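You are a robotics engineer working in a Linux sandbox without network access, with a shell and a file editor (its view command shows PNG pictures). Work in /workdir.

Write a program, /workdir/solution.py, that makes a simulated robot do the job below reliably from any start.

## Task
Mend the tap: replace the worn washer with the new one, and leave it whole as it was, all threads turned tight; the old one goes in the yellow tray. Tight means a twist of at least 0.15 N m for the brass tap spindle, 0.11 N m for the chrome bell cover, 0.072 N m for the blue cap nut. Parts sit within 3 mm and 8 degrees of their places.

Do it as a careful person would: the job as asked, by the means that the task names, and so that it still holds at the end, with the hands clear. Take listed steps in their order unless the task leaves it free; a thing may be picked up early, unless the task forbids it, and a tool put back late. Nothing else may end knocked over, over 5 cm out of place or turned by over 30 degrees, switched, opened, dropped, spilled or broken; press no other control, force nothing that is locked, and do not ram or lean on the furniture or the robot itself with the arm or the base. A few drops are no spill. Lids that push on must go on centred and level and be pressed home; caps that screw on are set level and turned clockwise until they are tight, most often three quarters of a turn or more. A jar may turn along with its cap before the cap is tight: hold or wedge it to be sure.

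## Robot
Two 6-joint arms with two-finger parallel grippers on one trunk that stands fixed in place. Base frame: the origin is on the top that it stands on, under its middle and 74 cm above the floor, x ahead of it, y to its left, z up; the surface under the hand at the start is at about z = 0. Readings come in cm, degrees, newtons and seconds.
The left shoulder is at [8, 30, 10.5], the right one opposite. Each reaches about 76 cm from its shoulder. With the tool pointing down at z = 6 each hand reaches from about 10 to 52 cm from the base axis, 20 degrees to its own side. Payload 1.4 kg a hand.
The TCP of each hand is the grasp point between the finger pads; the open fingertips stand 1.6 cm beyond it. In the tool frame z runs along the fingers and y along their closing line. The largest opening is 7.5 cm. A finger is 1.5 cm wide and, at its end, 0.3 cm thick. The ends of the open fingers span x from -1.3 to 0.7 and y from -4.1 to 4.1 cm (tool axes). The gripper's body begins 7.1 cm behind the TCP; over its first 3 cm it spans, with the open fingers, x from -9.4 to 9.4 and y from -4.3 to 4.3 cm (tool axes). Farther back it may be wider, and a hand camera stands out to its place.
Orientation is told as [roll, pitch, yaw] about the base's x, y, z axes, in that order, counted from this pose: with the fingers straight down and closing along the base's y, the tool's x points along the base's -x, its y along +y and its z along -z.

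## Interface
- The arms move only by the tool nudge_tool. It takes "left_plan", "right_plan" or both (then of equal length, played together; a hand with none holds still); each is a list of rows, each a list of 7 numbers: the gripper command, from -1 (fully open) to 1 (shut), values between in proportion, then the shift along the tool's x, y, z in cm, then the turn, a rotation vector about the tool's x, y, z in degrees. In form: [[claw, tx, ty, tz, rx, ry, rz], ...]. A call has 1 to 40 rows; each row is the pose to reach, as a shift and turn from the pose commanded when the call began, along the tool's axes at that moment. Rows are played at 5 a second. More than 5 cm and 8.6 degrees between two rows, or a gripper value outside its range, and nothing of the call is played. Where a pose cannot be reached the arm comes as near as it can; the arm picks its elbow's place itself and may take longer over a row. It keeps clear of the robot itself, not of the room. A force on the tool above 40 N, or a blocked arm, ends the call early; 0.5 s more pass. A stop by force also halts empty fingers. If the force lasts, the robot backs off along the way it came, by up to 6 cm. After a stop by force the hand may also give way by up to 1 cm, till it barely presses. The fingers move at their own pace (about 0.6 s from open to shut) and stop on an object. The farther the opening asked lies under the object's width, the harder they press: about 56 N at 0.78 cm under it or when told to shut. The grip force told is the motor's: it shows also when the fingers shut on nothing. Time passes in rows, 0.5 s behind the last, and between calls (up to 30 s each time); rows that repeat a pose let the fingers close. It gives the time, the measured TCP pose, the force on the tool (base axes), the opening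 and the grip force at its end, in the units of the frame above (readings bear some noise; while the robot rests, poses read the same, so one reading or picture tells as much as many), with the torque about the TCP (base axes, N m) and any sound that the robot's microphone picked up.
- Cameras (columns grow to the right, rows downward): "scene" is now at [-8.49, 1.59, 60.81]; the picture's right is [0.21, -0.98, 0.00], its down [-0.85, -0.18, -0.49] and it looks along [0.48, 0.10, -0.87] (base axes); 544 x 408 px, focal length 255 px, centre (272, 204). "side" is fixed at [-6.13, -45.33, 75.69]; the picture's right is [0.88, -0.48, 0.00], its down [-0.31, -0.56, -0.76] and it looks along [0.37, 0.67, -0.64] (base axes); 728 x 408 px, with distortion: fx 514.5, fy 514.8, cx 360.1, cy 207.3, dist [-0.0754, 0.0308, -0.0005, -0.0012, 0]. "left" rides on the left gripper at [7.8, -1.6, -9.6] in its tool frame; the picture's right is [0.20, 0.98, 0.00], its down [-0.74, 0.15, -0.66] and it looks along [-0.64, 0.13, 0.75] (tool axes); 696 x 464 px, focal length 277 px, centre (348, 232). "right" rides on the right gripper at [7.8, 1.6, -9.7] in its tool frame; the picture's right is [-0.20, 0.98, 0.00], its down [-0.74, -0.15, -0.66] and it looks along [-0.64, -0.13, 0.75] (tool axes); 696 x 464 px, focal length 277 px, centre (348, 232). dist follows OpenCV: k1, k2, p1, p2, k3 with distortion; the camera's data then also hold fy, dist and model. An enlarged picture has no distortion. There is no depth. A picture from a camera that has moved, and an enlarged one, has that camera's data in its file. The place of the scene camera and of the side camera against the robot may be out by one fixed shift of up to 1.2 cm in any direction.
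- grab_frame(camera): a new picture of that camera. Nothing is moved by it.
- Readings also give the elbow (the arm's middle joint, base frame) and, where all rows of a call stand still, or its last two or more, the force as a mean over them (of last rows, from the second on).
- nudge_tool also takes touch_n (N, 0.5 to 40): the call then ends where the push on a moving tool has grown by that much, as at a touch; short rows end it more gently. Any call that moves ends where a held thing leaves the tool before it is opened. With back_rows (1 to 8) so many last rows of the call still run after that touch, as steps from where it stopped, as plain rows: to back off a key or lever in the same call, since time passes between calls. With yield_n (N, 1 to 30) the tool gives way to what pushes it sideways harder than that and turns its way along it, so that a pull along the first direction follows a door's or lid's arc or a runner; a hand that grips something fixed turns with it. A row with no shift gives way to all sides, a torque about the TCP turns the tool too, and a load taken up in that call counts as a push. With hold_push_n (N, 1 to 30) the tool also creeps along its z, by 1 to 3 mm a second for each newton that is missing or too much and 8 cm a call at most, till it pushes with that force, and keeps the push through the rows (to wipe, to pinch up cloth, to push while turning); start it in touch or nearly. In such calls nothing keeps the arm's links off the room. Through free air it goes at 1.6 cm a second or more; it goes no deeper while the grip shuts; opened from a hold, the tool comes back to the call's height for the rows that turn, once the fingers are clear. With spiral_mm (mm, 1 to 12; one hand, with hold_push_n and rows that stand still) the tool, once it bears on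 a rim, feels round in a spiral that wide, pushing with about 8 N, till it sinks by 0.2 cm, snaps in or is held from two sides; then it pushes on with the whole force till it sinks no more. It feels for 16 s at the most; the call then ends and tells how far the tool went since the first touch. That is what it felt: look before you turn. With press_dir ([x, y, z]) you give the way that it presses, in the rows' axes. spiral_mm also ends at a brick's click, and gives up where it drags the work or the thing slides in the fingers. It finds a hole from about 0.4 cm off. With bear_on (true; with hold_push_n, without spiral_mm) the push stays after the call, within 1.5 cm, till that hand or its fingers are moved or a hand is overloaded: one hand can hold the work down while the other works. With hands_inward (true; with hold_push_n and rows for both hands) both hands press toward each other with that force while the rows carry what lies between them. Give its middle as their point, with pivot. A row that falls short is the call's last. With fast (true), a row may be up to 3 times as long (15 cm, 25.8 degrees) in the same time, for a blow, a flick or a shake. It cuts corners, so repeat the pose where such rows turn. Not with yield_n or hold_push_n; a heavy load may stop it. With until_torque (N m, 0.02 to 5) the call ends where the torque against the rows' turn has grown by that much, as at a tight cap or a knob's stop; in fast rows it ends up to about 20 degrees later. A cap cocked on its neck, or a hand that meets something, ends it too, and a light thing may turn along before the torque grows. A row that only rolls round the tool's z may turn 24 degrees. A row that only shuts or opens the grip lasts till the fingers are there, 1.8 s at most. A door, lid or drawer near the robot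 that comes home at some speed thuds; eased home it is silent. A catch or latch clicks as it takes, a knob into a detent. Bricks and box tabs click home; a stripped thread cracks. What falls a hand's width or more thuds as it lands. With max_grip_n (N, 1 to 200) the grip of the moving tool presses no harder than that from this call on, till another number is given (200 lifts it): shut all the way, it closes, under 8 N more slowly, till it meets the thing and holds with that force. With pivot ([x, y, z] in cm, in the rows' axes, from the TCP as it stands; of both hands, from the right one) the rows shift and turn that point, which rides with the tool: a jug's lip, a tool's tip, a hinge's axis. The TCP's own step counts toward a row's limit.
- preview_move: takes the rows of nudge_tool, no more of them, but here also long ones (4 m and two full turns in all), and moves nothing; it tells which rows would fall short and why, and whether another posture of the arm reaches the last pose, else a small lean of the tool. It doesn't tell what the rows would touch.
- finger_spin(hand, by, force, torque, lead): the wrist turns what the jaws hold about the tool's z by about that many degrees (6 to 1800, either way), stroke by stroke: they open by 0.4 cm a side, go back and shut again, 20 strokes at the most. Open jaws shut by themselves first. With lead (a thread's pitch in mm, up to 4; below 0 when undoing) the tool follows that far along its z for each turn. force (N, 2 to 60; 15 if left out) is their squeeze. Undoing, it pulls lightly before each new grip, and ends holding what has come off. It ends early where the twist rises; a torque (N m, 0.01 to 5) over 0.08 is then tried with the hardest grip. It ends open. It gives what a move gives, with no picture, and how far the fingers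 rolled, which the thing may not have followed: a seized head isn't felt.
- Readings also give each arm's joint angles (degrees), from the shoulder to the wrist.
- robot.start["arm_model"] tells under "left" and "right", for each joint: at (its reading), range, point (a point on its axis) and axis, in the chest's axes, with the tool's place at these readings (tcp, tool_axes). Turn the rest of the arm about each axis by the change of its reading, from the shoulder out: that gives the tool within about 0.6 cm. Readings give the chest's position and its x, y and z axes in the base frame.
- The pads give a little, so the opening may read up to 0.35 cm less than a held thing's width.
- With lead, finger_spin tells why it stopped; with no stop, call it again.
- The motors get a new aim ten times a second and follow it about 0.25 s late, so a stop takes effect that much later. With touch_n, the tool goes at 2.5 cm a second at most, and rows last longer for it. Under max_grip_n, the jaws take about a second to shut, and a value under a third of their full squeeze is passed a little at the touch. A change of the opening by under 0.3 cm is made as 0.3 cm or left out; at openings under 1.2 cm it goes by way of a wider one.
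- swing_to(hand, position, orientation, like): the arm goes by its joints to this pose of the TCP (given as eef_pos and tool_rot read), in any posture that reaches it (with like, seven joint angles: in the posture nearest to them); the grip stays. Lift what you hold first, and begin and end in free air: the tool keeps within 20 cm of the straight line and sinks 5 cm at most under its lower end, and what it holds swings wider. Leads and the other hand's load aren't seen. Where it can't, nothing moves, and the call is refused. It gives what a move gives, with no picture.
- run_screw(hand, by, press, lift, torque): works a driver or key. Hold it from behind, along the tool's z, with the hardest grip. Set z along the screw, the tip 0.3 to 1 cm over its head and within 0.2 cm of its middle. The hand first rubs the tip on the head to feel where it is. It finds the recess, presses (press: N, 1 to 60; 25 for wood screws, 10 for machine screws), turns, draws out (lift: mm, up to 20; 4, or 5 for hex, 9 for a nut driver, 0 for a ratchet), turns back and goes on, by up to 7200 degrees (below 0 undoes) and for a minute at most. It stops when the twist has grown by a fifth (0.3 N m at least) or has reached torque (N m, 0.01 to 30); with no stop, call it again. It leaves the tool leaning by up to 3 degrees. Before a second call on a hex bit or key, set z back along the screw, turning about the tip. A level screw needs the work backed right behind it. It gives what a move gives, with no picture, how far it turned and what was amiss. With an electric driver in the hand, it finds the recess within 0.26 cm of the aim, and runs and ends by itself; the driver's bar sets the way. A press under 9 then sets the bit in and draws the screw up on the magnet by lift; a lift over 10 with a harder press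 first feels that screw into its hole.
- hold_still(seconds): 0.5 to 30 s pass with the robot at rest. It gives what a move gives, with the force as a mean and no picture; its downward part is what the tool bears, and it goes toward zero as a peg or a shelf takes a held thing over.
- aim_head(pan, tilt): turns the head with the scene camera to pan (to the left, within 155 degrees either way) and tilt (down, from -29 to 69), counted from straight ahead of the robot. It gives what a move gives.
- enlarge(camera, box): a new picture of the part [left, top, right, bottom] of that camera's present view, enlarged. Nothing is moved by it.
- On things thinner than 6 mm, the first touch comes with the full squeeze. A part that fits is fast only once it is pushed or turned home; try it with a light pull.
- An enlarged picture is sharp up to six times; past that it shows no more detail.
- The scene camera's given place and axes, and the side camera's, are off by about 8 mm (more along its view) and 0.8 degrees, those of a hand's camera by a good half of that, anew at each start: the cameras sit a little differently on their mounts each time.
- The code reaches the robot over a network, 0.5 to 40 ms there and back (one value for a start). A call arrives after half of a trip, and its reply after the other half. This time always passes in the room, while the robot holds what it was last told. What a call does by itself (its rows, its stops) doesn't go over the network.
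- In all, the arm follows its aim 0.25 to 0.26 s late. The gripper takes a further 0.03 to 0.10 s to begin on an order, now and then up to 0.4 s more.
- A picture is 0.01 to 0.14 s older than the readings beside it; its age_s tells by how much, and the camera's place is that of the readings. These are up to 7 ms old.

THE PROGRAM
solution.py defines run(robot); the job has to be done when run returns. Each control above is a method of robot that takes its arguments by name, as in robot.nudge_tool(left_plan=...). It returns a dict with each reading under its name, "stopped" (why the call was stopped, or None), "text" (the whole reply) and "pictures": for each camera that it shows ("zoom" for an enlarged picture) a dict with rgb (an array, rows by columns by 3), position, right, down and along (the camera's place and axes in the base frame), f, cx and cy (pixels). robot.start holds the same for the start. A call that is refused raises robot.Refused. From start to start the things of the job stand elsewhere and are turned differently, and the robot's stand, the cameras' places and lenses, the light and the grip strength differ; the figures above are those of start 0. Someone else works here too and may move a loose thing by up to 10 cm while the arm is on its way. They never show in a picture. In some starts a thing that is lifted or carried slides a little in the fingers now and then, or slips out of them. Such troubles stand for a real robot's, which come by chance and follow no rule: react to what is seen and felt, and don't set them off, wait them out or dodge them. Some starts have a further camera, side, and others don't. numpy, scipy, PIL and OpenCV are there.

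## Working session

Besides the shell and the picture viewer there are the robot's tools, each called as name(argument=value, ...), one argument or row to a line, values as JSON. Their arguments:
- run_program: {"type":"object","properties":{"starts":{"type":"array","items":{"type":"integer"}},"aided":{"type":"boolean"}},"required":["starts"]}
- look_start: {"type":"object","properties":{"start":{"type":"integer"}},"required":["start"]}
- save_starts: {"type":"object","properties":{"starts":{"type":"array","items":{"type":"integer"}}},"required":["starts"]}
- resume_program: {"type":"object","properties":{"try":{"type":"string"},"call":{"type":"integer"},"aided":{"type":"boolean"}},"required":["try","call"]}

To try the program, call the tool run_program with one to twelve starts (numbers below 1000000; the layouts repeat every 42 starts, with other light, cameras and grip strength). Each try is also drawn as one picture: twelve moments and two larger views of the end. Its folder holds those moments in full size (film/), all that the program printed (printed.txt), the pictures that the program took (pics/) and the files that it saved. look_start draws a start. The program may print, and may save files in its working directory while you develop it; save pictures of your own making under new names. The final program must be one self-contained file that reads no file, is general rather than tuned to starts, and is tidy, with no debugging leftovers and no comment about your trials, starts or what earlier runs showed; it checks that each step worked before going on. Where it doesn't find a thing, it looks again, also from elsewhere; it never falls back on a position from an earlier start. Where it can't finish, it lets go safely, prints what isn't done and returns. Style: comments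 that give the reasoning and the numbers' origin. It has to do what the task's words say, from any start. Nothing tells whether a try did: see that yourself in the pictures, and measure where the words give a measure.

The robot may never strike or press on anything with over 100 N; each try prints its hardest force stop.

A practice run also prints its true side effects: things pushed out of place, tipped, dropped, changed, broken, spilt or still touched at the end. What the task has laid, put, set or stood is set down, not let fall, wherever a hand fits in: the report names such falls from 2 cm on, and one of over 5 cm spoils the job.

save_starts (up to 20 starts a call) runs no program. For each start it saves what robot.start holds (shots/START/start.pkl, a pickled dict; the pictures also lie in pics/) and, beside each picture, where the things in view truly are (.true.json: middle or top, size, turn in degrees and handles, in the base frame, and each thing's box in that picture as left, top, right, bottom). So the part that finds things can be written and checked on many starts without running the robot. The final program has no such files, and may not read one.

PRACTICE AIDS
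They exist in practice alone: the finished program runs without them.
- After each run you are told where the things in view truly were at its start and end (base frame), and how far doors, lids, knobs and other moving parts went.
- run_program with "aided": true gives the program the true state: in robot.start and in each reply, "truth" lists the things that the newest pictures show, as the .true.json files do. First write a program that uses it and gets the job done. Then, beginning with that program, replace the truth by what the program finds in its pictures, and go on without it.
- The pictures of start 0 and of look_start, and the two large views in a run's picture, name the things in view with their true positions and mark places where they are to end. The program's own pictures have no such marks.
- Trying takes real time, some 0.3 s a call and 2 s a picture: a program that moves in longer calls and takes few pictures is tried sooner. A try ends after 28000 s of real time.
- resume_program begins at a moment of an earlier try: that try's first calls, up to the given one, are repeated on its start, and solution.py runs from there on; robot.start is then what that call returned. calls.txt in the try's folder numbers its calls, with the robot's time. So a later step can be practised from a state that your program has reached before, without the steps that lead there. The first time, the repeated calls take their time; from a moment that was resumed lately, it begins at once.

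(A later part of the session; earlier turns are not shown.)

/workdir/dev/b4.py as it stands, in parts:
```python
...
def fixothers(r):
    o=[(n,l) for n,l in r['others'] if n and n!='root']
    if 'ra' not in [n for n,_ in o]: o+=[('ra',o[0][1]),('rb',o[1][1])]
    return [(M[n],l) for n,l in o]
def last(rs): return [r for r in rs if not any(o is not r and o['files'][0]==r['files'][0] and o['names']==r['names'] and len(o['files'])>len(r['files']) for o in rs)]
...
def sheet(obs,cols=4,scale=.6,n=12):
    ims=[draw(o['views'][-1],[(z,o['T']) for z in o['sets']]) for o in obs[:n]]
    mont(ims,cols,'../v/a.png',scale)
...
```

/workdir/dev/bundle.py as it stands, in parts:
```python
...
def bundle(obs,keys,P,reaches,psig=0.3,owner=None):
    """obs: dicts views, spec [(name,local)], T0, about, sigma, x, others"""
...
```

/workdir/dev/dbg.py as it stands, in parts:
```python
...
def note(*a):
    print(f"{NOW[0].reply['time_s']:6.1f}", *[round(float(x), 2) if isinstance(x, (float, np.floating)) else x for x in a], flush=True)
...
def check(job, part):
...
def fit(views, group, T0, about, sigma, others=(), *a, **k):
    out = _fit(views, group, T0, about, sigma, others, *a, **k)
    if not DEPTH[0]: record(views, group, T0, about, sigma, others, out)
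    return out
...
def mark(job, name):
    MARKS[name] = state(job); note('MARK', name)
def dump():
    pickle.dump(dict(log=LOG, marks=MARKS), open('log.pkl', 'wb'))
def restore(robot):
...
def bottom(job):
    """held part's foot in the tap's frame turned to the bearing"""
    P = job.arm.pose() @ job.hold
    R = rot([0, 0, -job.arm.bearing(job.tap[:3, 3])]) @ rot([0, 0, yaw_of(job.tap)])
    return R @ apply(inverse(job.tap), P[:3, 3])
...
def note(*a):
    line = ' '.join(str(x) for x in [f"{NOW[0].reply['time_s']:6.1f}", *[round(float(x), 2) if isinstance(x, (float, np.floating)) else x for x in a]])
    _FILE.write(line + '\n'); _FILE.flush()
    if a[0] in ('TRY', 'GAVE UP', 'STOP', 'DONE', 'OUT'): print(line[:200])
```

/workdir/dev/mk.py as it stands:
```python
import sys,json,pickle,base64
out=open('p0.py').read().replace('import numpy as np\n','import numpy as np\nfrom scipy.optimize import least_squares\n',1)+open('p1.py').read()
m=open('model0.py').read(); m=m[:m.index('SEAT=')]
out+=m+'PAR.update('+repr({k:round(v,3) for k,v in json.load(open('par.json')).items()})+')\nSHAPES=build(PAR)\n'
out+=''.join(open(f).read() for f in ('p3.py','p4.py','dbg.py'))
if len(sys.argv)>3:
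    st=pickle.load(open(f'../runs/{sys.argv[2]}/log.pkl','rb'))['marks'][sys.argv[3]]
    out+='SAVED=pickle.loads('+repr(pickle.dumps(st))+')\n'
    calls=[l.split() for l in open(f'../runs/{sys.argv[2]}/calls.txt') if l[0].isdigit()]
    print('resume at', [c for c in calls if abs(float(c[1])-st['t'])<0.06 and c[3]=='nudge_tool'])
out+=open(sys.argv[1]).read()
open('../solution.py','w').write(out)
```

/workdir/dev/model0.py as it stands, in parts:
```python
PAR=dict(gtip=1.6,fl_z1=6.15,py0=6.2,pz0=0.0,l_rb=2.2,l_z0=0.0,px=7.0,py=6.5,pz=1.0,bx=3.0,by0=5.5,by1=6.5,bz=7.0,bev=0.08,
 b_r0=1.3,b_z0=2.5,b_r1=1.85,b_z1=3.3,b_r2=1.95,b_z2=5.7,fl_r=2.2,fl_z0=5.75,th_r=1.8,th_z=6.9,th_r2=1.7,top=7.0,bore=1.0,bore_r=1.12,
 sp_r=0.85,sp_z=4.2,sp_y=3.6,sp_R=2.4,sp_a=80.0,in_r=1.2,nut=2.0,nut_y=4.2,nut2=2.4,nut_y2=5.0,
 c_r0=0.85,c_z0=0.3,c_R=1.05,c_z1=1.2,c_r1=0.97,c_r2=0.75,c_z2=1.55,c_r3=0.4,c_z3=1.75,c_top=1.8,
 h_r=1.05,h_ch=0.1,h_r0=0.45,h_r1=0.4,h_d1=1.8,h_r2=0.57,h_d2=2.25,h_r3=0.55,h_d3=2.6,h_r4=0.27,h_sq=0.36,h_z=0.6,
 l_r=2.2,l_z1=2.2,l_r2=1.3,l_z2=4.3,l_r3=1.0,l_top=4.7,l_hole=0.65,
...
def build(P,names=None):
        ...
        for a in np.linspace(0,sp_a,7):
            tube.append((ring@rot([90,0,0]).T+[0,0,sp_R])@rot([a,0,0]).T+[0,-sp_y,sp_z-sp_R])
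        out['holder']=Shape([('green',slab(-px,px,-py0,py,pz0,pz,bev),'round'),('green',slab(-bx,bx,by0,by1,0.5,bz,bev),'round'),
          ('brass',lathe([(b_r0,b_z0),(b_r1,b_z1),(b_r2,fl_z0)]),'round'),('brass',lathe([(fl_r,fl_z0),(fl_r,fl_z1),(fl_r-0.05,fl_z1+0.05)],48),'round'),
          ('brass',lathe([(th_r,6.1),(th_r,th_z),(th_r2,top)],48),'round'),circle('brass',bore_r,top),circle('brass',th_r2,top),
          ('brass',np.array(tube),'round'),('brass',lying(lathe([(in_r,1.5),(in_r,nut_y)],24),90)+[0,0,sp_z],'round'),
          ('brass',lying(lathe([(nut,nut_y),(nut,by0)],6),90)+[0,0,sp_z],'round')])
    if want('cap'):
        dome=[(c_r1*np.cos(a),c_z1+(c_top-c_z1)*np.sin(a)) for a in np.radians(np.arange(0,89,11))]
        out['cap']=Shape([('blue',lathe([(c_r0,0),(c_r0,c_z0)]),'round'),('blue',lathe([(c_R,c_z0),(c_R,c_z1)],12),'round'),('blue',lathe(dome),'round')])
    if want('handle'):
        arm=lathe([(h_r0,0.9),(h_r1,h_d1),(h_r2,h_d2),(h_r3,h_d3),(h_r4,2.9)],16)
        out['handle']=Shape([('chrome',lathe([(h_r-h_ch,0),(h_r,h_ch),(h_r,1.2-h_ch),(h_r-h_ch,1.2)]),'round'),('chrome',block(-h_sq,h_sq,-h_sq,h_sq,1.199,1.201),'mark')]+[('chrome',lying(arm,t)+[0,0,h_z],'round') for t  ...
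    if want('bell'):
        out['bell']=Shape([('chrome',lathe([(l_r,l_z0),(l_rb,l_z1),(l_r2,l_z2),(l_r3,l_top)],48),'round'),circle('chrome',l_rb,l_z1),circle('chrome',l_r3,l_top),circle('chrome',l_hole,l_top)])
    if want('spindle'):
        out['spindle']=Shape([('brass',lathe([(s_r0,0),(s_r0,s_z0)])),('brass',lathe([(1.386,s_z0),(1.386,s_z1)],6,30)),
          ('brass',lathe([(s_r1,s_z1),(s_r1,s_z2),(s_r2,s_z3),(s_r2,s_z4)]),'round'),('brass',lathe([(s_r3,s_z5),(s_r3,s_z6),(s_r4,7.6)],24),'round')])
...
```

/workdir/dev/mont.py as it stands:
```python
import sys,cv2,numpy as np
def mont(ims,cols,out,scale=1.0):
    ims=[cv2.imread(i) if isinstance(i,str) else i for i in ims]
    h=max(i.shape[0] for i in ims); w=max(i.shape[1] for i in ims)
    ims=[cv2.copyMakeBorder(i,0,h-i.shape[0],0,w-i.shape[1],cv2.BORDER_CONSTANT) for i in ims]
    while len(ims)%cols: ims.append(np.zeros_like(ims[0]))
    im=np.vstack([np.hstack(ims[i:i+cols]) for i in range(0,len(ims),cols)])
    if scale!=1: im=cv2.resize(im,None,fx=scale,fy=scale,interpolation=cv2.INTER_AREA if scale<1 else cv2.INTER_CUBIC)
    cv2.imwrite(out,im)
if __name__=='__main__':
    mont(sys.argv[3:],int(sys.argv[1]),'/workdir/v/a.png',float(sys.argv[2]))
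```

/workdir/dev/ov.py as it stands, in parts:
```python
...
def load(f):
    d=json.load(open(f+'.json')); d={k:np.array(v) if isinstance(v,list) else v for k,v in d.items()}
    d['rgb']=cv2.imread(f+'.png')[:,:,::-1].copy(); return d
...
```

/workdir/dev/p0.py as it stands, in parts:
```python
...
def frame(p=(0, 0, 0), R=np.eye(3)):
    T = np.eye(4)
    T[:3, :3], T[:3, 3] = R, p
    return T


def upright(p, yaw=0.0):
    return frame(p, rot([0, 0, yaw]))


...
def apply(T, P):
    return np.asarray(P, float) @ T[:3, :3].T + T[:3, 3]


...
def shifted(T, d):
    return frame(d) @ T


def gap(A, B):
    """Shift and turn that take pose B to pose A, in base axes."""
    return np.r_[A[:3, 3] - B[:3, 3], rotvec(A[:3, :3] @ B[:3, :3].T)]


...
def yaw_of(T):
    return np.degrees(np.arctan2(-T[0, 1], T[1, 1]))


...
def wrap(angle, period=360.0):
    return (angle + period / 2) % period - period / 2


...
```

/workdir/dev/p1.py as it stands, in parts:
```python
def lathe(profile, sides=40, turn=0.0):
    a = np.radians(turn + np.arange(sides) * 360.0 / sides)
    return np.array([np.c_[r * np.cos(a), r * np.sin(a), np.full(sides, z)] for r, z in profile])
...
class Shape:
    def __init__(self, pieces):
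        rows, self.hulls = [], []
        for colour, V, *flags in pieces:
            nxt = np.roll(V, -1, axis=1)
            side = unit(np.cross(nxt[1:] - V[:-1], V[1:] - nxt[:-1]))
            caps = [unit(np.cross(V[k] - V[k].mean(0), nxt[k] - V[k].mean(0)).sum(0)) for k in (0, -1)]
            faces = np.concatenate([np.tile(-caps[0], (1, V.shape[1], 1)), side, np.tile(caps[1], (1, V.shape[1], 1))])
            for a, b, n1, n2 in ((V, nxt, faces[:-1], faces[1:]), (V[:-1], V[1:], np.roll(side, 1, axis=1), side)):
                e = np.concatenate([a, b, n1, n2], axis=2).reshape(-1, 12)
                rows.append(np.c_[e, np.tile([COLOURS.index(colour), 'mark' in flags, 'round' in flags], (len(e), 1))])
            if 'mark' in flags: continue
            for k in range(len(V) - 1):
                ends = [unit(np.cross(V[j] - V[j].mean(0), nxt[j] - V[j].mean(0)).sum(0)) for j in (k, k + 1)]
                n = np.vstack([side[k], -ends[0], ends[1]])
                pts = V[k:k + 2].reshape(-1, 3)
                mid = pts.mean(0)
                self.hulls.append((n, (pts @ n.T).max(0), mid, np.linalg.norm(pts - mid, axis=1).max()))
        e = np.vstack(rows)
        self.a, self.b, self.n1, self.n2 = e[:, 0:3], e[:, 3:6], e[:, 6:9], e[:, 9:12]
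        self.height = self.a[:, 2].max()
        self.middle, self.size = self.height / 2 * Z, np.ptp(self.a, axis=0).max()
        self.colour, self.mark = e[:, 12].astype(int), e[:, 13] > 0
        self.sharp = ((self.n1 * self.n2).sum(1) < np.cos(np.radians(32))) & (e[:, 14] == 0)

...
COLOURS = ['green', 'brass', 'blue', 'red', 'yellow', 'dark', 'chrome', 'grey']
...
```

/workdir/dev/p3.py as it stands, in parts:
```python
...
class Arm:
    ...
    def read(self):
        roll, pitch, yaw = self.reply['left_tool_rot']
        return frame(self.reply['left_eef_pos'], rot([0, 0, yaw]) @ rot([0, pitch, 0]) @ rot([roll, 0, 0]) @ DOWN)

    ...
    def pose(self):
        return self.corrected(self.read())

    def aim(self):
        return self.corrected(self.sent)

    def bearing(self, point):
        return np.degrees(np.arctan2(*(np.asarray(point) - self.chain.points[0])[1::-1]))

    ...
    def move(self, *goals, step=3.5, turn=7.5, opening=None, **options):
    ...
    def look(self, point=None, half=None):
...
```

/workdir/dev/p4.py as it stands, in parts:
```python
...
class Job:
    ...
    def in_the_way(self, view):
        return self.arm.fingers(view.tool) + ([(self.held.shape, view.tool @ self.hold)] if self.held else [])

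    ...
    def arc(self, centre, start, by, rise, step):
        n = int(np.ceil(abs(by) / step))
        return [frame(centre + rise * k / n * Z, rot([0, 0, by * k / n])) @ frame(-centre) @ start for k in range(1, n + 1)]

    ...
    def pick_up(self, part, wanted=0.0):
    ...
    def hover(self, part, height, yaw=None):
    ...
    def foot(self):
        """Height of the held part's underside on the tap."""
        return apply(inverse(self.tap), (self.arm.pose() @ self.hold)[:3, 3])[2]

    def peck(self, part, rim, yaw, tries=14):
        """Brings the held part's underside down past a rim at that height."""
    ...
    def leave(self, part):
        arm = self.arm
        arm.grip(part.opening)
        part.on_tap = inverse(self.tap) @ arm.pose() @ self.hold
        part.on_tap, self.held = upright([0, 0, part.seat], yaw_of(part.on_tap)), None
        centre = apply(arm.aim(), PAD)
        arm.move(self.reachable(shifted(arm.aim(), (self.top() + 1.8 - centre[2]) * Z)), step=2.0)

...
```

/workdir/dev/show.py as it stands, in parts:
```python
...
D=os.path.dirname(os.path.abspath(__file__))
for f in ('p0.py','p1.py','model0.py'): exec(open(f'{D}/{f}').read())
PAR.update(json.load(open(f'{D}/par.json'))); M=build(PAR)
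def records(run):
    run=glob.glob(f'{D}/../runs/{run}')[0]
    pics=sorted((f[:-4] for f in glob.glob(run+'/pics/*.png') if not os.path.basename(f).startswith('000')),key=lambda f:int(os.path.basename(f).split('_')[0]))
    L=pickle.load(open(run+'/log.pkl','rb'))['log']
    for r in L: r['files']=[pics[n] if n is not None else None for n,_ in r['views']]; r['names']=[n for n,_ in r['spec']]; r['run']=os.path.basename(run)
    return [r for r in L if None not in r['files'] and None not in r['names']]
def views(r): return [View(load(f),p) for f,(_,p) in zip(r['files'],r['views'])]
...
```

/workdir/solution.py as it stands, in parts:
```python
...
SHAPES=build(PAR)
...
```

```bash
cd /workdir; grep -v "TRY spindle\|TRY bell" runs/021_start4/out.txt | sed -n '14,200p' | grep -v "CHECK spindle" | cut -c1-150 | tail -50
```

```text
 523.7 STOP stopped in row 3 (left hand): the torque grew by the amount asked; the commanded pose is now the measured one
 523.7 MARK tight spindle
 529.5 loose bell 0.74 [ 0.16  0.03 -0.04  0.09  0.22  0.  ]
 535.3 closed bell 4.33
 536.6 held bell 0.72 [-0.25  0.02  0.09  0.12  0.01 -0.  ]
 536.6    CHECK bell mine [-18.12  21.24   5.27] tilt 0.86 yaw 104.74 true [-17.98  21.37   5.4 ] tilt 1 yaw 102.0 holder [36.2, 3.8] -130.0
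 540.3 tap 0.78 [ 0.1  -0.11 -0.03  0.08 -0.02 -0.24]
 540.3 held bell 0.86 [-0.03 -0.01  0.02 -0.01  0.08  0.  ]
 543.5    CHECK bell mine [ 0.05 -0.03 16.69] tilt 0.02 yaw 100.1 true [ 0.07 -0.07 16.6 ] tilt 0 yaw 97.0 holder [36.2, 3.8] -130.0
 543.5 tap 0.83 [ 0.01  0.03  0.02 -0.01 -0.12  0.12]
 543.5 held bell 0.86 [ 0.01  0.01 -0.02  0.05  0.07 -0.  ]
 546.2    CHECK bell mine [ 0.02 -0.03 16.77] tilt 0.3 yaw 100.12 true [ 0.07 -0.07 16.8 ] tilt 0 yaw 97.0 holder [36.2, 3.8] -130.0
 546.2 MARK hover bell
 548.0 TRY down [ 0.   -0.1  11.71] [-0.05 -0.09 -0.29  0.38  0.53  0.41]
 548.0    CHECK bell mine [ 0.01 -0.12 14.06] tilt 0.66 yaw 100.38 true [ 0.07 -0.07 14.1 ] tilt 1 yaw 98.0 holder [36.2, 3.8] -130.0
 549.7 TRY down [ 0.   -0.06  9.78] [-0.01 -0.07 -0.22  0.48  0.73  0.44]
 549.7    CHECK bell mine [ 0.02 -0.07 12.13] tilt 0.88 yaw 100.42 true [ 0.07 -0.07 12.1 ] tilt 1 yaw 98.0 holder [36.2, 3.8] -130.0
 551.3 TRY down [-0.06 -0.15  8.3 ] [-0.12 -0.09 -0.2   0.49  0.73  0.44]
 551.3    CHECK bell mine [-0.04 -0.16 10.65] tilt 0.88 yaw 100.42 true [ 0.07 -0.07 10.7 ] tilt 1 yaw 98.0 holder [36.2, 3.8] -130.0
 552.6 TRY down [-0.06 -0.15  7.62] [-0.12 -0.08  0.12  0.49  0.73  0.44]
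 552.6    CHECK bell mine [-0.04 -0.15  9.97] tilt 0.88 yaw 100.42 true [ 0.07 -0.07 10.  ] tilt 1 yaw 98.0 holder [36.2, 3.8] -130.0
 553.9 TRY down [-0.19 -0.1   6.61] [-0.19  0.04  0.41  0.38  0.53  0.51]
 553.9    CHECK bell mine [-0.18 -0.1   8.96] tilt 0.66 yaw 100.48 true [0. 0. 9.] tilt 0 yaw 98.0 holder [36.2, 3.8] -130.0
 558.9    CHECK bell mine [-0.13 -0.24  8.9 ] tilt 0.73 yaw 1.33 true [0. 0. 9.] tilt 0 yaw -1.0 holder [36.2, 3.8] -130.0
 559.8 TRY pull 0.05
 559.8    CHECK bell mine [-0.12 -0.23  8.95] tilt 0.56 yaw 0.99 true [0. 0. 9.] tilt 0 yaw -2.0 holder [36.2, 3.8] -130.0
 565.0    CHECK bell mine [-0.23  0.09  9.2 ] tilt 1.25 yaw 0.97 true [0.  0.  8.9] tilt 0 yaw -121.0 holder [36.2, 3.8] -130.0
 570.5    CHECK bell mine [-0.19  0.    9.12] tilt 0.86 yaw 0.62 true [0.  0.  8.9] tilt 0 yaw 118.0 holder [36.2, 3.8] -130.0
 575.7    CHECK bell mine [-0.16 -0.06  9.14] tilt 0.75 yaw 0.86 true [0.  0.  8.8] tilt 0 yaw -2.0 holder [36.2, 3.8] -130.0
 581.0    CHECK bell mine [-0.18 -0.01  9.08] tilt 1.06 yaw 0.87 true [0.  0.  8.8] tilt 0 yaw -122.0 holder [36.2, 3.8] -130.0
 586.4    CHECK bell mine [-0.21  0.04  9.09] tilt 0.93 yaw 1.05 true [0.  0.  8.7] tilt 0 yaw 118.0 holder [36.2, 3.8] -130.0
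 594.7    CHECK bell mine [-0.2   0.04  9.  ] tilt 0.98 yaw 1.02 true [0.  0.  8.7] tilt 0 yaw -1.0 holder [36.2, 3.8] -130.0
 594.7 MARK near bell
 603.0    CHECK bell mine [-0.24  0.08  8.83] tilt 0.95 yaw 1.35 true [0.  0.  8.6] tilt 0 yaw -121.0 holder [36.2, 3.8] -130.0
 611.4    CHECK bell mine [-0.17  0.02  8.77] tilt 1.05 yaw 1.26 true [0.  0.  8.6] tilt 0 yaw 120.0 holder [36.2, 3.8] -130.0
 617.3 STOP stopped in row 5 (left hand): the torque grew by the amount asked; the commanded pose is now the measured one
 617.3    CHECK bell mine [-0.24 -0.21  8.91] tilt 1.04 yaw 98.95 true [0.  0.  8.6] tilt 0 yaw 98.0 holder [36.2, 3.8] -130.0
 617.3 MARK tight bell
 620.1    CHECK bell mine [-0.01 -0.01  8.55] tilt 0.12 yaw 98.95 true [0.  0.  8.6] tilt 0 yaw 98.0 holder [36.2, 3.8] -130.0
 623.9 loose handle 0.74 [ 0.03  0.12  0.01  0.01  0.01 -0.9 ]
 629.8 closed handle 2.46
 631.1 held handle 0.73 [ 0.24 -0.   -0.01  0.04 -0.12  0.18]
 631.1    CHECK handle mine [-26.77  21.19   3.51] tilt 0.6 yaw 101.36 true [-26.52  21.54   3.6 ] tilt 0 yaw 102.0 holder [36.2, 3.8] -130.0
 635.0 tap 0.85 [-0.11 -0.16  0.01 -0.14 -0.11 -0.23]
 635.0 held handle 0.76 [-0.02  0.01  0.01  0.09  0.08  0.17]
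 637.5    CHECK handle mine [-0.08  0.01 14.97] tilt 0.11 yaw 43.25 true [ 0.07 -0.07 14.9 ] tilt 0 yaw 43.0 holder [36.2, 3.8] -130.0
 637.5 tap 0.82 [ 0.01  0.06  0.02 -0.12 -0.11  0.04]
 637.5 held handle 0.73 [ 0.01 -0.01 -0.   -0.02 -0.19  0.  ]
 640.2    CHECK handle mine [ 0.01  0.01 15.02] tilt 0.16 yaw 43.09 true [ 0.14 -0.01 15.  ] tilt 0 yaw 43.0 holder [36.2, 3.8] -130.0
 640.2 MARK hover handle
```

```bash
cd /workdir/dev; python3 show.py 3 0.6 021_start4:handle:630:641 021_start4:holder:636:641 021_start4:bell:540:546
```

```text
(no output)
```

View /workdir/v/a.png

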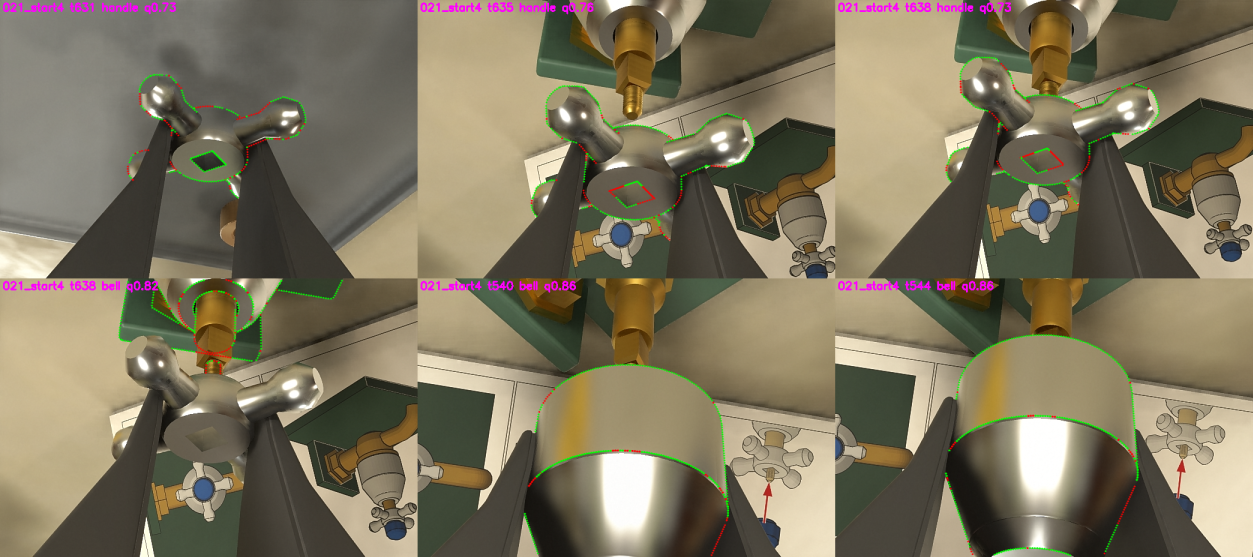

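```bash
cd /workdir/dev; python3 - <<'EOF'
s=open('p4.py').read()
i=s.index('\nPECKS = ')
new='''
    def square_yaw(self):
        """The hexagon's turn leaves three choices for the square's."""
        arm = self.arm
        view = arm.look(apply(self.tap, [0, 0, 12.8]), 1.5)
        group = [(SHAPES['square'], np.eye(4))]
        fits = []
        for turn in (0, 30, 60):
            T = self.tap @ self.spindle.on_tap @ upright([0, 0, 0], turn)
            others = self.in_the_way(view) + [(self.spindle.shape, T)]
            fits.append(fit([view], group, T, frame(apply(T, [0, 0, 6.2])), [0.05, 0.05, 0.05, 0.01, 0.01, 3], others, None, (10, 6, 4, 3)))
        note('TRY', 'square', [(round(f[2], 2), round(yaw_of(f[0]))) for f in fits])
        return yaw_of(max(fits, key=lambda f: f[2])[0])
'''
open('p4.py','w').write(s[:i]+new+s[i:])
EOF
cat > r6.py <<'EOF'
def run(robot):
    job = restore(robot); arm = job.arm
    try:
        b = arm.bearing(job.tap[:3, 3])
        part = job.handle
        sq = job.square_yaw()
        yaw = b + wrap(sq - yaw_of(arm.pose() @ job.hold) + yaw_of(arm.pose()) - b, 90)
        for off in (0, 3, -3, 6, -6, 10):
            job.peck(part, 14.0, yaw + off); check(job, part)
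            arm.move(shifted(arm.aim(), (12.5 - job.foot()) * Z), step=0.3); note('TRY', 'down', off, bottom(job), gap(arm.pose(), arm.aim())); check(job, part)
            if off != 10: arm.move(shifted(arm.aim(), (14.4 - job.foot()) * Z))
        for off in (7, 4, 1, -2):
            if job.foot() < 12.8: break
            arm.move(job.arc(apply(job.tap, [0, 0, 13]), arm.aim(), -3, 0, 3)[-1]); note('TRY', 'turn', off, bottom(job), gap(arm.pose(), arm.aim())); check(job, part)
        arm.move(shifted(arm.aim(), (11.7 - job.foot()) * Z), step=0.3); note('TRY', 'down', off, bottom(job), gap(arm.pose(), arm.aim())); check(job, part)
        job.leave(part); check(job, part); mark(job, 'handle on')
        part = job.cap
        job.pick_up(part); job.hover(part, 14.4, b + 40); mark(job, 'hover cap')
    except GiveUp as e:
        note('GAVE UP', e)
    finally:
        dump()
EOF
python3 mk.py r6.py 021_start4 'hover handle'
```

```text
resume at [['475', '640.2', 's', 'nudge_tool']]
```

resume_program(
  try="runs/021_start4",
  call=475,
  aided=true,
)

```text
start 4: the program ran to its end; ended at 721 s after 115 calls; force stops 0; side effects: canilla nut is still touched; picture: runs/022_start4/film.png
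truly, at the start (base frame, cm): tap in its holder middle [36.2, 3.8, 3.6], turned -130.0 degrees; new washer middle [26.4, 30.1, 2.2], turned -78.0 degrees; chrome cross handle middle [36.3, 3.7, 12.7], turned -130.0 degrees; chrome bell cover middle [36.3, 3.7, 8.6], turned -130.0 degrees; blue cap nut middle [36.3, 3.7, 14.2], turned -130.0 degrees; canilla scrap top [30.8, -16.0, 0.4], turned -54.0 degrees; grey parts tray middle [32.2, 36.5, 0.9], turned -78.0 degrees; yellow tray middle [30.8, -16.0, 0.9], turned -54.0 degrees; tap leaflet middle [58.5, 9.5, 13.3], turned -90.0 degrees
truly, at the end (base frame, cm): tap in its holder middle [36.2, 3.8, 3.6], turned -130.0 degrees; new washer middle [36.2, 3.7, 7.3], turned -121.0 degrees; chrome cross handle middle [36.3, 3.7, 12.7], turned -52.0 degrees; brass tap spindle middle [36.3, 3.7, 10.2], turned -146.0 degrees; chrome bell cover middle [36.3, 3.7, 8.6], turned -32.0 degrees; blue cap nut middle [36.0, 3.6, 15.4], turned -17.0 degrees; worn washer middle [30.9, -15.5, 2.1], turned -150.0 degrees; canilla scrap top [30.8, -16.0, 0.4], turned -54.0 degrees; yellow tray middle [30.8, -16.0, 0.9], turned -54.0 degrees; tap leaflet middle [58.5, 9.5, 13.3], turned -90.0 degrees; grey parts tray middle [32.2, 36.6, 0.9], turned -78.0 degrees
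 640.2 TRY square [(np.float64(0.12), -27), (np.float64(0.16), 3), (np.float64(0.33), 34)]
 649.5 TRY handle 0 0 [-0.06  0.01 14.35] [-0.07  0.02 13.28] lag -0.4
 650.9 TRY down 0 [-0.03  0.05 12.94] [-0.06 -0.05  0.04  0.14  0.12  0.55]
 659.8 TRY handle 0 0 [ 0.   -0.   14.29] [ 0.03  0.02 13.45] lag -0.16
 661.3 TRY down 3 [-0.01 -0.03 12.93] [-0.14 -0.06  0.27 -0.15  0.32  0.77]
 666.5 TRY handle 0 0 [ 0.01 -0.02 14.35] [-0.05 -0.   13.03] lag -0.33
 667.6 TRY down -3 [-0.09  0.   12.54] [-0.07  0.04 -0.29  0.24  0.29  0.86]
 674.5 TRY handle 0 0 [-0.01 -0.06 14.34] [-0.06 -0.05 12.99] lag -0.3
 675.6 TRY down 6 [-0.08 -0.08 12.95] [-0.1  -0.01  0.14  0.02  0.22  0.48]
 683.2 TRY handle 0 0 [-0.02 -0.04 14.31] [-0.   -0.07 13.08] lag -0.14
 684.3 TRY down -6 [-0.08 -0.06 12.93] [-0.1  -0.02  0.29 -0.31  0.14  0.78]
 692.0 TRY handle 0 0 [ 0.05  0.03 14.32] [-0.03  0.09 13.32] lag -0.35
 693.4 TRY down 10 [ 0.   -0.02 13.03] [-0.03 -0.11  0.18 -0.24 -0.02  0.88]
 694.3 TRY turn 7 [-0.11 -0.01 12.93] [-0.1  -0.03  0.08 -0.2   0.31  0.85]
 695.3 TRY turn 4 [-0.07 -0.05 12.78] [-0.11 -0.09 -0.07 -0.06  0.3   1.02]
 696.8 TRY down 1 [-0.1  -0.01 12.13] [-0.11 -0.03  0.36 -0.21  0.02  0.89]
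```

```bash
cd /workdir; grep "TRY\|CHECK\|GAVE" runs/022_start4/out.txt | cut -c1-140
```

```text
 640.2 TRY square [(np.float64(0.12), -27), (np.float64(0.16), 3), (np.float64(0.33), 34)]
 649.5 TRY handle 0 0 [-0.06  0.01 14.35] [-0.07  0.02 13.28] lag -0.4
 649.5    CHECK handle mine [-0.1  -0.01 13.88] tilt 0.17 yaw 74.56 true [-0.01 -0.14 13.9 ] tilt 1 yaw 74.0 holder [36.2, 3.8] -130.0
 650.9 TRY down 0 [-0.03  0.05 12.94] [-0.06 -0.05  0.04  0.14  0.12  0.55]
 650.9    CHECK handle mine [-0.06  0.03 13.54] tilt 0.36 yaw 74.49 true [ 0.07 -0.07 13.5 ] tilt 0 yaw 74.0 holder [36.2, 3.8] -130.0
 659.8 TRY handle 0 0 [ 0.   -0.   14.29] [ 0.03  0.02 13.45] lag -0.16
 659.8    CHECK handle mine [-0.02  0.01 14.05] tilt 0.22 yaw 77.23 true [ 0.07  0.07 14.  ] tilt 0 yaw 77.0 holder [36.2, 3.8] -130.0
 661.3 TRY down 3 [-0.01 -0.03 12.93] [-0.14 -0.06  0.27 -0.15  0.32  0.77]
 661.3    CHECK handle mine [-0.06 -0.05 13.53] tilt 0.71 yaw 77.14 true [ 0.   0.  13.5] tilt 0 yaw 77.0 holder [36.2, 3.8] -130.0
 666.5 TRY handle 0 0 [ 0.01 -0.02 14.35] [-0.05 -0.   13.03] lag -0.33
 666.5    CHECK handle mine [-0.07  0.03 13.63] tilt 0.56 yaw 71.64 true [-0.07  0.07 13.6 ] tilt 1 yaw 72.0 holder [36.2, 3.8] -130.0
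 667.6 TRY down -3 [-0.09  0.   12.54] [-0.07  0.04 -0.29  0.24  0.29  0.86]
 667.6    CHECK handle mine [-0.11  0.03 13.14] tilt 0.56 yaw 71.64 true [ 0.   0.  13.1] tilt 1 yaw 72.0 holder [36.2, 3.8] -130.0
 674.5 TRY handle 0 0 [-0.01 -0.06 14.34] [-0.06 -0.05 12.99] lag -0.3
 674.5    CHECK handle mine [-0.1  -0.07 13.59] tilt 0.73 yaw 80.83 true [ 0.   0.  13.6] tilt 1 yaw 81.0 holder [36.2, 3.8] -130.0
 675.6 TRY down 6 [-0.08 -0.08 12.95] [-0.1  -0.01  0.14  0.02  0.22  0.48]
 675.6    CHECK handle mine [-0.12 -0.1  13.55] tilt 0.22 yaw 80.8 true [ 0.   0.  13.5] tilt 0 yaw 81.0 holder [36.2, 3.8] -130.0
 683.2 TRY handle 0 0 [-0.02 -0.04 14.31] [-0.   -0.07 13.08] lag -0.14
 683.2    CHECK handle mine [-0.03 -0.05 13.68] tilt 0.58 yaw 68.62 true [ 0.07  0.07 13.7 ] tilt 1 yaw 69.0 holder [36.2, 3.8] -130.0
 684.3 TRY down -6 [-0.08 -0.06 12.93] [-0.1  -0.02  0.29 -0.31  0.14  0.78]
 684.3    CHECK handle mine [-0.11 -0.05 13.53] tilt 0.18 yaw 68.65 true [ 0.   0.  13.5] tilt 0 yaw 69.0 holder [36.2, 3.8] -130.0
 692.0 TRY handle 0 0 [ 0.05  0.03 14.32] [-0.03  0.09 13.32] lag -0.35
 692.0    CHECK handle mine [-0.04  0.08 13.93] tilt 0.15 yaw 84.3 true [ 0.01  0.14 13.9 ] tilt 0 yaw 84.0 holder [36.2, 3.8] -130.0
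 693.4 TRY down 10 [ 0.   -0.02 13.03] [-0.03 -0.11  0.18 -0.24 -0.02  0.88]
 693.4    CHECK handle mine [-0.02 -0.03 13.63] tilt 0.67 yaw 84.22 true [ 0.07  0.07 13.6 ] tilt 0 yaw 84.0 holder [36.2, 3.8] -130.0
 694.3 TRY turn 7 [-0.11 -0.01 12.93] [-0.1  -0.03  0.08 -0.2   0.31  0.85]
 694.3    CHECK handle mine [-0.13 -0.02 13.53] tilt 0.48 yaw 81.18 true [-0.07  0.07 13.5 ] tilt 0 yaw 81.0 holder [36.2, 3.8] -130.0
 695.3 TRY turn 4 [-0.07 -0.05 12.78] [-0.11 -0.09 -0.07 -0.06  0.3   1.02]
 695.3    CHECK handle mine [-0.09 -0.07 13.38] tilt 0.37 yaw 78.36 true [ 0.   0.  13.3] tilt 0 yaw 79.0 holder [36.2, 3.8] -130.0
 696.8 TRY down 1 [-0.1  -0.01 12.13] [-0.11 -0.03  0.36 -0.21  0.02  0.89]
 696.8    CHECK handle mine [-0.12 -0.03 12.73] tilt 0.64 yaw 78.23 true [ 0.   0.  12.7] tilt 1 yaw 78.0 holder [36.2, 3.8] -130.0
 699.0    CHECK handle mine [-0.02 -0.02 12.7 ] tilt 0.11 yaw 77.85 true [ 0.   0.  12.7] tilt 0 yaw 78.0 holder [36.2, 3.8] -130.0
 710.0    CHECK cap mine [-34.66  19.55   4.08] tilt 0.23 yaw 134.42 true [-34.52  19.65   4.3 ] tilt 0 yaw 137.0 holder [36.2, 3.8] -130.0
 717.5    CHECK cap mine [-0.01 -0.1  15.26] tilt 0.16 yaw 108.94 true [-0.15 -0.28 15.4 ] tilt 0 yaw 113.0 holder [36.2, 3.8] -130.0
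 720.7    CHECK cap mine [-0.03 -0.09 15.14] tilt 0.24 yaw 107.85 true [-0.15 -0.28 15.4 ] tilt 0 yaw 113.0 holder [36.2, 3.8] -130.0
```

```bash
cd /workdir/dev; grep -v "TRY\|CHECK" ../runs/022_start4/out.txt | tail -9; python3 show.py 3 0.6 022_start4:cap:699:730 022_start4:holder:715:722
```

```text
 699.0 MARK handle on
 703.2 loose cap 0.55 [-0.04  0.01  0.02  0.07 -0.02  0.42]
 708.6 closed cap 1.95
 710.0 held cap 0.45 [-0.02  0.01 -0.05  0.18  0.14 -2.02]
 714.2 tap 0.79 [-0.06 -0.08 -0.03 -0.04 -0.1  -0.12]
 714.2 held cap 0.62 [ 0.13  0.04 -0.1   0.15 -0.01 -1.74]
 717.5 tap 0.78 [-0.02  0.02  0.05 -0.03 -0.1   0.01]
 717.5 held cap 0.53 [ 0.   -0.02 -0.02  0.14  0.03 -0.75]
 720.7 MARK hover cap
```

View /workdir/v/a.png

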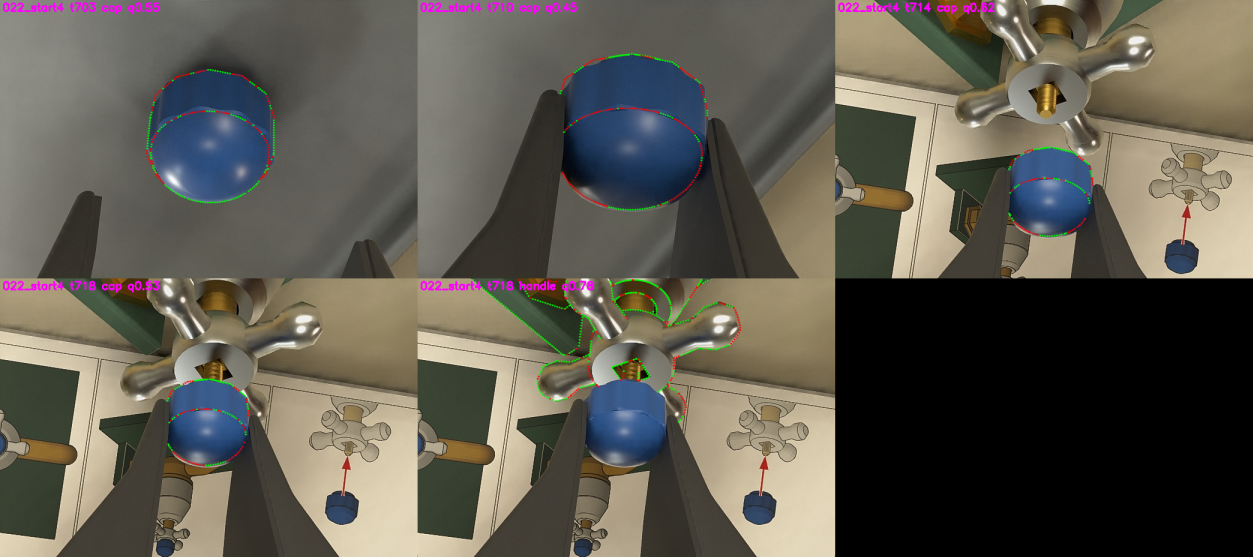

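```bash
cd /workdir/dev; python3 - <<'EOF'
from show import *
ims=[]
for run,t0,t1 in (('022_start4',700,711),('013_start4',0,140),('013_start9',0,140)):
    for r in records(run):
        if r['names']==['cap'] and t0<r['t']<t1 and len(r['files'])>1:
            im=cv2.imread(r['files'][1]+'.png'); im=(255*(im/255.)**0.6).astype(np.uint8); ims.append(im[40:424,130:566])
mont(ims[:6],3,'/workdir/v/a.png',1.1)
EOF
```

```text
(no output)
```

View /workdir/v/a.png

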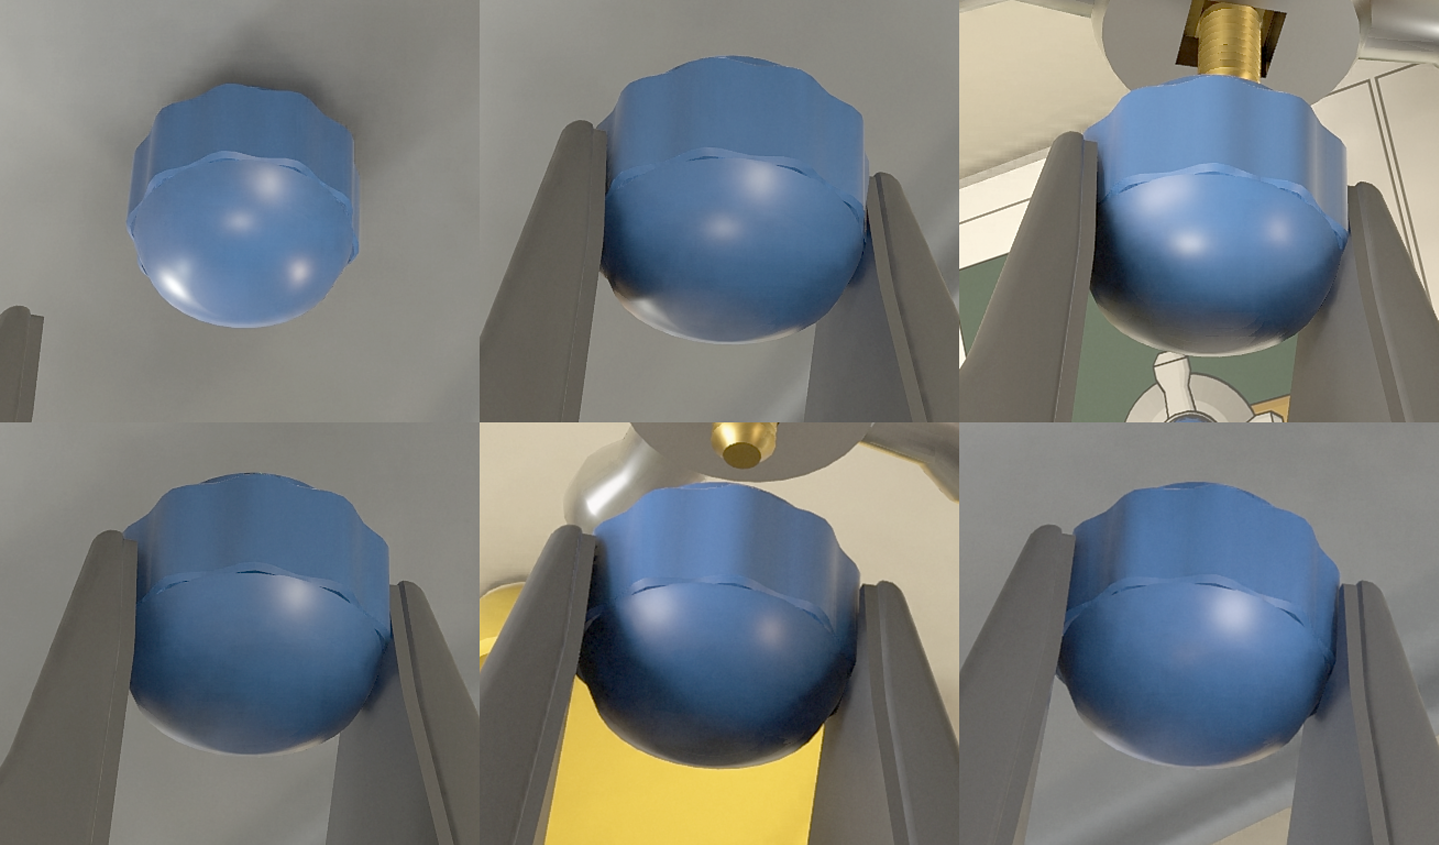

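```bash
cd /workdir/dev; cat bundle.py b4.py
```

```text
from show import *
def pts(M,spec,ident):
    out=np.zeros((len(ident),3))
    for n,(name,local) in enumerate(spec):
        m=ident[:,2]==n; i=ident[m,0].astype(int); s=M[name]
        out[m]=apply(local,s.a[i]+(s.b[i]-s.a[i])*ident[m,1:2])
    return out
def bundle(obs,keys,P,reaches,psig=0.3,owner=None):
    """obs: dicts views, spec [(name,local)], T0, about, sigma, x, others"""
    names={n for o in obs for n,_ in o['spec']}
    P0=dict(P)
    for reach in reaches:
        M=build(P,names)
        Ms=[]
        for k in keys:
            Q=dict(P); Q[k]+=0.01; Ms.append(build(Q,names))
        H=np.zeros((len(keys),)*2); b=np.zeros(len(keys)); qs=[]
        for o in obs:
            g=[(M[n],l) for n,l in o['spec']]
            T,o['x'],q,_=fit(o['views'],g,o['T0'],o['about'],o['sigma'],o['others'],o['x'],(reach,))
            qs.append(q); o['q']=q
            Js,Ks,es,ws=[],[],[],[]
            o['sets']=[]; o['T']=T
            for v in o['views']:
                s=Samples(v,g,T,o['others'],3)
                if len(s.local)<6: continue
                s.match(T,reach); e=s.error(T); o['sets'].append(s)
                Js.append(np.stack([(s.error(moved(o['T0'],o['about'],o['x']+d))-e)/0.01 for d in 0.01*np.eye(6)],1))
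                Ks.append(np.stack([(((v.project(apply(T,pts(m,o['spec'],s.ident)))-s.target)*s.normal).sum(1)-e)/0.01 for m in Ms],1))
                sc=0.3*reach
                es.append(e); ws.append(s.weight/(1+(e/sc)**2)**2/(2*sc)**2)
            if not Js: continue
            J,K,e,w=map(np.concatenate,(Js,Ks,es,ws))
            sg=np.array(o['sigma'],float)
            A=J.T@(J*w[:,None])+np.diag(sg**-2); B=J.T@(K*w[:,None]); gx=J.T@(w*e)+o['x']/sg**2
            H+=K.T@(K*w[:,None])-B.T@np.linalg.solve(A,B); b+=K.T@(w*e)-B.T@np.linalg.solve(A,gx)
        H+=np.eye(len(keys))/psig**2; b+=np.array([P[k]-P0[k] for k in keys])/psig**2
        d=-np.linalg.solve(H,b)*1.3
        for k,v in zip(keys,d): P[k]=float(P[k]+np.clip(v,-.2,.2))
        print('reach',reach,'q',np.mean(qs).round(3),'maxd',keys[np.argmax(abs(d))],abs(d).max().round(3),flush=True)
    sd=np.sqrt(np.diag(np.linalg.inv(H)))
    print(' '.join(f'{k}={P[k]:.2f}({s:.2f})' for k,s in zip(keys,sd)))
    return P
from bundle import *
def fixothers(r):
    o=[(n,l) for n,l in r['others'] if n and n!='root']
    if 'ra' not in [n for n,_ in o]: o+=[('ra',o[0][1]),('rb',o[1][1])]
    return [(M[n],l) for n,l in o]
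def last(rs): return [r for r in rs if not any(o is not r and o['files'][0]==r['files'][0] and o['names']==r['names'] and len(o['files'])>len(r['files']) for o in rs)]
def gather(runs,name,maxtilt=1.2):
    obs=[]
    for run in runs:
        for r in last(records(run)):
            if r['names']!=[name] or tilt_of(r['T0'])>maxtilt: continue
            sg=np.array(r['sigma'],float); sg[3:5]=0.8; T0=r['T0']
            if name=='cap':
                sg[5]=4; T0=frame(T0[:3,3],T0[:3,:3]@rot([0,0,wrap(yaw_of(r['others'][0][1])+15-yaw_of(T0),30)]))
            o=dict(r=r,views=views(r),spec=r['spec'],T0=T0,about=r['about'],sigma=sg,others=fixothers(r))
            o['x']=search(o['views'],[(M[name],np.eye(4))],T0,o['about'],sg,o['others'],45 if sg[0]>1 else 15,3)[1]
            obs.append(o)
    return obs
def sheet(obs,cols=4,scale=.6,n=12):
    ims=[draw(o['views'][-1],[(z,o['T']) for z in o['sets']]) for o in obs[:n]]
    mont(ims,cols,'../v/a.png',scale)
if __name__=='__main__':
    runs=['013_start4','013_start9','013_start11']; P=dict(PAR); every=[]
    for names,keys in ((['cap'],'c_r0 c_z0 c_z1 c_r1 c_top'),(['new','worn'],'w_z w_s w_z1 w_s2 w_top'),(['spindle'],'s_r0 s_z0 s_z1 s_r1 s_z2 s_r2 s_z3 s_z4 s_r3 s_z6'),(['bell'],'l_r l_z1 l_r2 l_z2 l_r3 l_hole'),(['handle'],'h_r h_ch h_r0 h_r1 h_d1 h_r2 h_d2 h_r3 h_d3 h_r4 h_sq h_z')):
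        obs=[o for n in names for o in gather(runs,n)]
        P=bundle(obs,keys.split(),P,(8,6,5,4,4),psig=0.1)
        for o in obs: print('  ',o['r']['run'],o['r']['t'],o['r']['names'],o['x'],round(o['q'],2))
        every+=obs[:2]+obs[-1:]
    json.dump(P,open('par2.json','w')); sheet(every,5,.55,15)
```

```bash
cd /workdir/dev; python3 - <<'EOF'
s=open('p1.py').read()
s=s.replace("""            for a, b, n1, n2 in ((V, nxt, faces[:-1], faces[1:]), (V[:-1], V[1:], np.roll(side, 1, axis=1), side)):
                e = np.concatenate([a, b, n1, n2], axis=2).reshape(-1, 12)
                rows.append(np.c_[e, np.tile([COLOURS.index(colour), 'mark' in flags, 'round' in flags], (len(e), 1))])
            if 'mark' in flags: continue
""","""            for a, b, n1, n2 in ((V, nxt, faces[:-1], faces[1:]), (V[:-1], V[1:], np.roll(side, 1, axis=1), side)):
                e = np.concatenate([a, b, n1, n2], axis=2).reshape(-1, 12)
                if 'core' not in flags: rows.append(np.c_[e, np.tile([COLOURS.index(colour), 'mark' in flags, 'round' in flags], (len(e), 1))])
            if 'mark' in flags or 'skin' in flags: continue
""")
open('p1.py','w').write(s)
s=open('model0.py').read()
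s=s.replace("""out['cap']=Shape([('blue',lathe([(c_r0,0),(c_r0,c_z0)]),'round'),('blue',lathe([(c_R,c_z0),(c_R,c_z1)],12),'round'),('blue',lathe(dome),'round')])""",
"""band=lathe([(1,c_z0),(1,c_z1)],int(8*c_n)); band[...,:2]*=(c_m+c_a*np.cos(np.arange(int(8*c_n))*np.pi/4))[:,None]
        out['cap']=Shape([('blue',lathe([(c_r0,0),(c_r0,c_z0)]),'round'),('blue',band,'round','skin'),('blue',lathe([(c_m-c_a,c_z0),(c_m-c_a,c_z1)]),'core'),('blue',lathe(dome),'round')])""")
s=s.replace("c_z1+(c_top-c_z1)*np.sin(a)","c_z2+(c_top-c_z2)*np.sin(a)")
s=s.replace("PAR=dict(","PAR=dict(c_n=10,c_m=1.0,c_a=0.04,")
open('model0.py','w').write(s)
import json
P=json.load(open('par.json')); P.update(c_z2=1.1,c_top=1.75); json.dump(P,open('par.json','w'))
EOF
cat > b5.py <<'EOF'
from b4 import *
import sys
rs=[r for run in ('013_start4','013_start9','013_start11','022_start4') for r in last(records(run)) if r['names']==['cap'] and len(r['files'])>1]
print(len(rs))
for n in (8,9,10,11,12):
    P=dict(PAR,c_n=n); Mn=build(P,['cap']); qs=[]; obs=[]
    for r in rs:
        vs=views(r); sg=np.array(r['sigma'],float); sg[3:5]=1.0; sg[5]=6; ot=fixothers(r); best=None
        for k in range(4):
            T0=r['T']@upright([0,0,0],k*90/n)
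            f=fit(vs,[(Mn['cap'],np.eye(4))],T0,r['about'],sg,ot,None,(10,6,4,3))
            if best is None or f[2]>best[0][2]: best=(f,T0)
        qs.append(best[0][2]); obs.append(dict(r=r,views=vs,spec=r['spec'],T0=best[1],about=r['about'],sigma=sg,others=ot,x=best[0][1]))
    print(n,np.array(qs),np.mean(qs))
    if n in (8,9,10):
        P=bundle(obs,'c_r0 c_z0 c_z1 c_z2 c_r1 c_top c_a'.split(),P,(6,5,4,4,3),psig=0.1)
        if n==10: sheet(obs,4,.55,12); json.dump(P,open('par2.json','w'))
EOF
time python3 b5.py
```

```text
10
8 [0.39 0.43 0.33 0.43 0.39 0.47 0.59 0.48 0.59 0.56] 0.46581877851305264
reach 6 q 0.447 maxd c_top 0.042
reach 5 q 0.453 maxd c_z2 0.013
reach 4 q 0.453 maxd c_r1 0.002
reach 4 q 0.452 maxd c_z1 0.004
reach 3 q 0.447 maxd c_z1 0.004
c_r0=0.82(0.02) c_z0=0.20(0.02) c_z1=1.06(0.03) c_z2=1.05(0.02) c_r1=0.98(0.01) c_top=1.70(0.02) c_a=0.02(0.00)
9 [0.42 0.45 0.37 0.44 0.36 0.55 0.6  0.51 0.64 0.57] 0.49031570804206853
reach 6 q 0.48 maxd c_top 0.047
reach 5 q 0.482 maxd c_top 0.015
reach 4 q 0.501 maxd c_top 0.003
reach 4 q 0.497 maxd c_z2 0.002
reach 3 q 0.498 maxd c_top 0.002
c_r0=0.82(0.02) c_z0=0.20(0.02) c_z1=1.05(0.04) c_z2=1.06(0.02) c_r1=0.98(0.00) c_top=1.69(0.02) c_a=0.02(0.00)
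10 [0.43 0.39 0.34 0.39 0.37 0.47 0.7  0.51 0.6  0.59] 0.48070917028090776
reach 6 q 0.472 maxd c_top 0.069
reach 5 q 0.511 maxd c_top 0.029
reach 4 q 0.522 maxd c_top 0.01
reach 4 q 0.525 maxd c_top 0.006
reach 3 q 0.525 maxd c_z1 0.007
c_r0=0.83(0.01) c_z0=0.20(0.01) c_z1=1.03(0.02) c_z2=1.04(0.02) c_r1=0.98(0.00) c_top=1.63(0.02) c_a=0.03(0.00)
11 [0.4  0.34 0.33 0.39 0.38 0.51 0.61 0.46 0.6  0.55] 0.4583098030510139
12 [0.38 0.36 0.33 0.38 0.4  0.47 0.59 0.46 0.61 0.55] 0.4555747561490021
real	0m7.188s
user	0m7.236s
sys	0m0.120s
```

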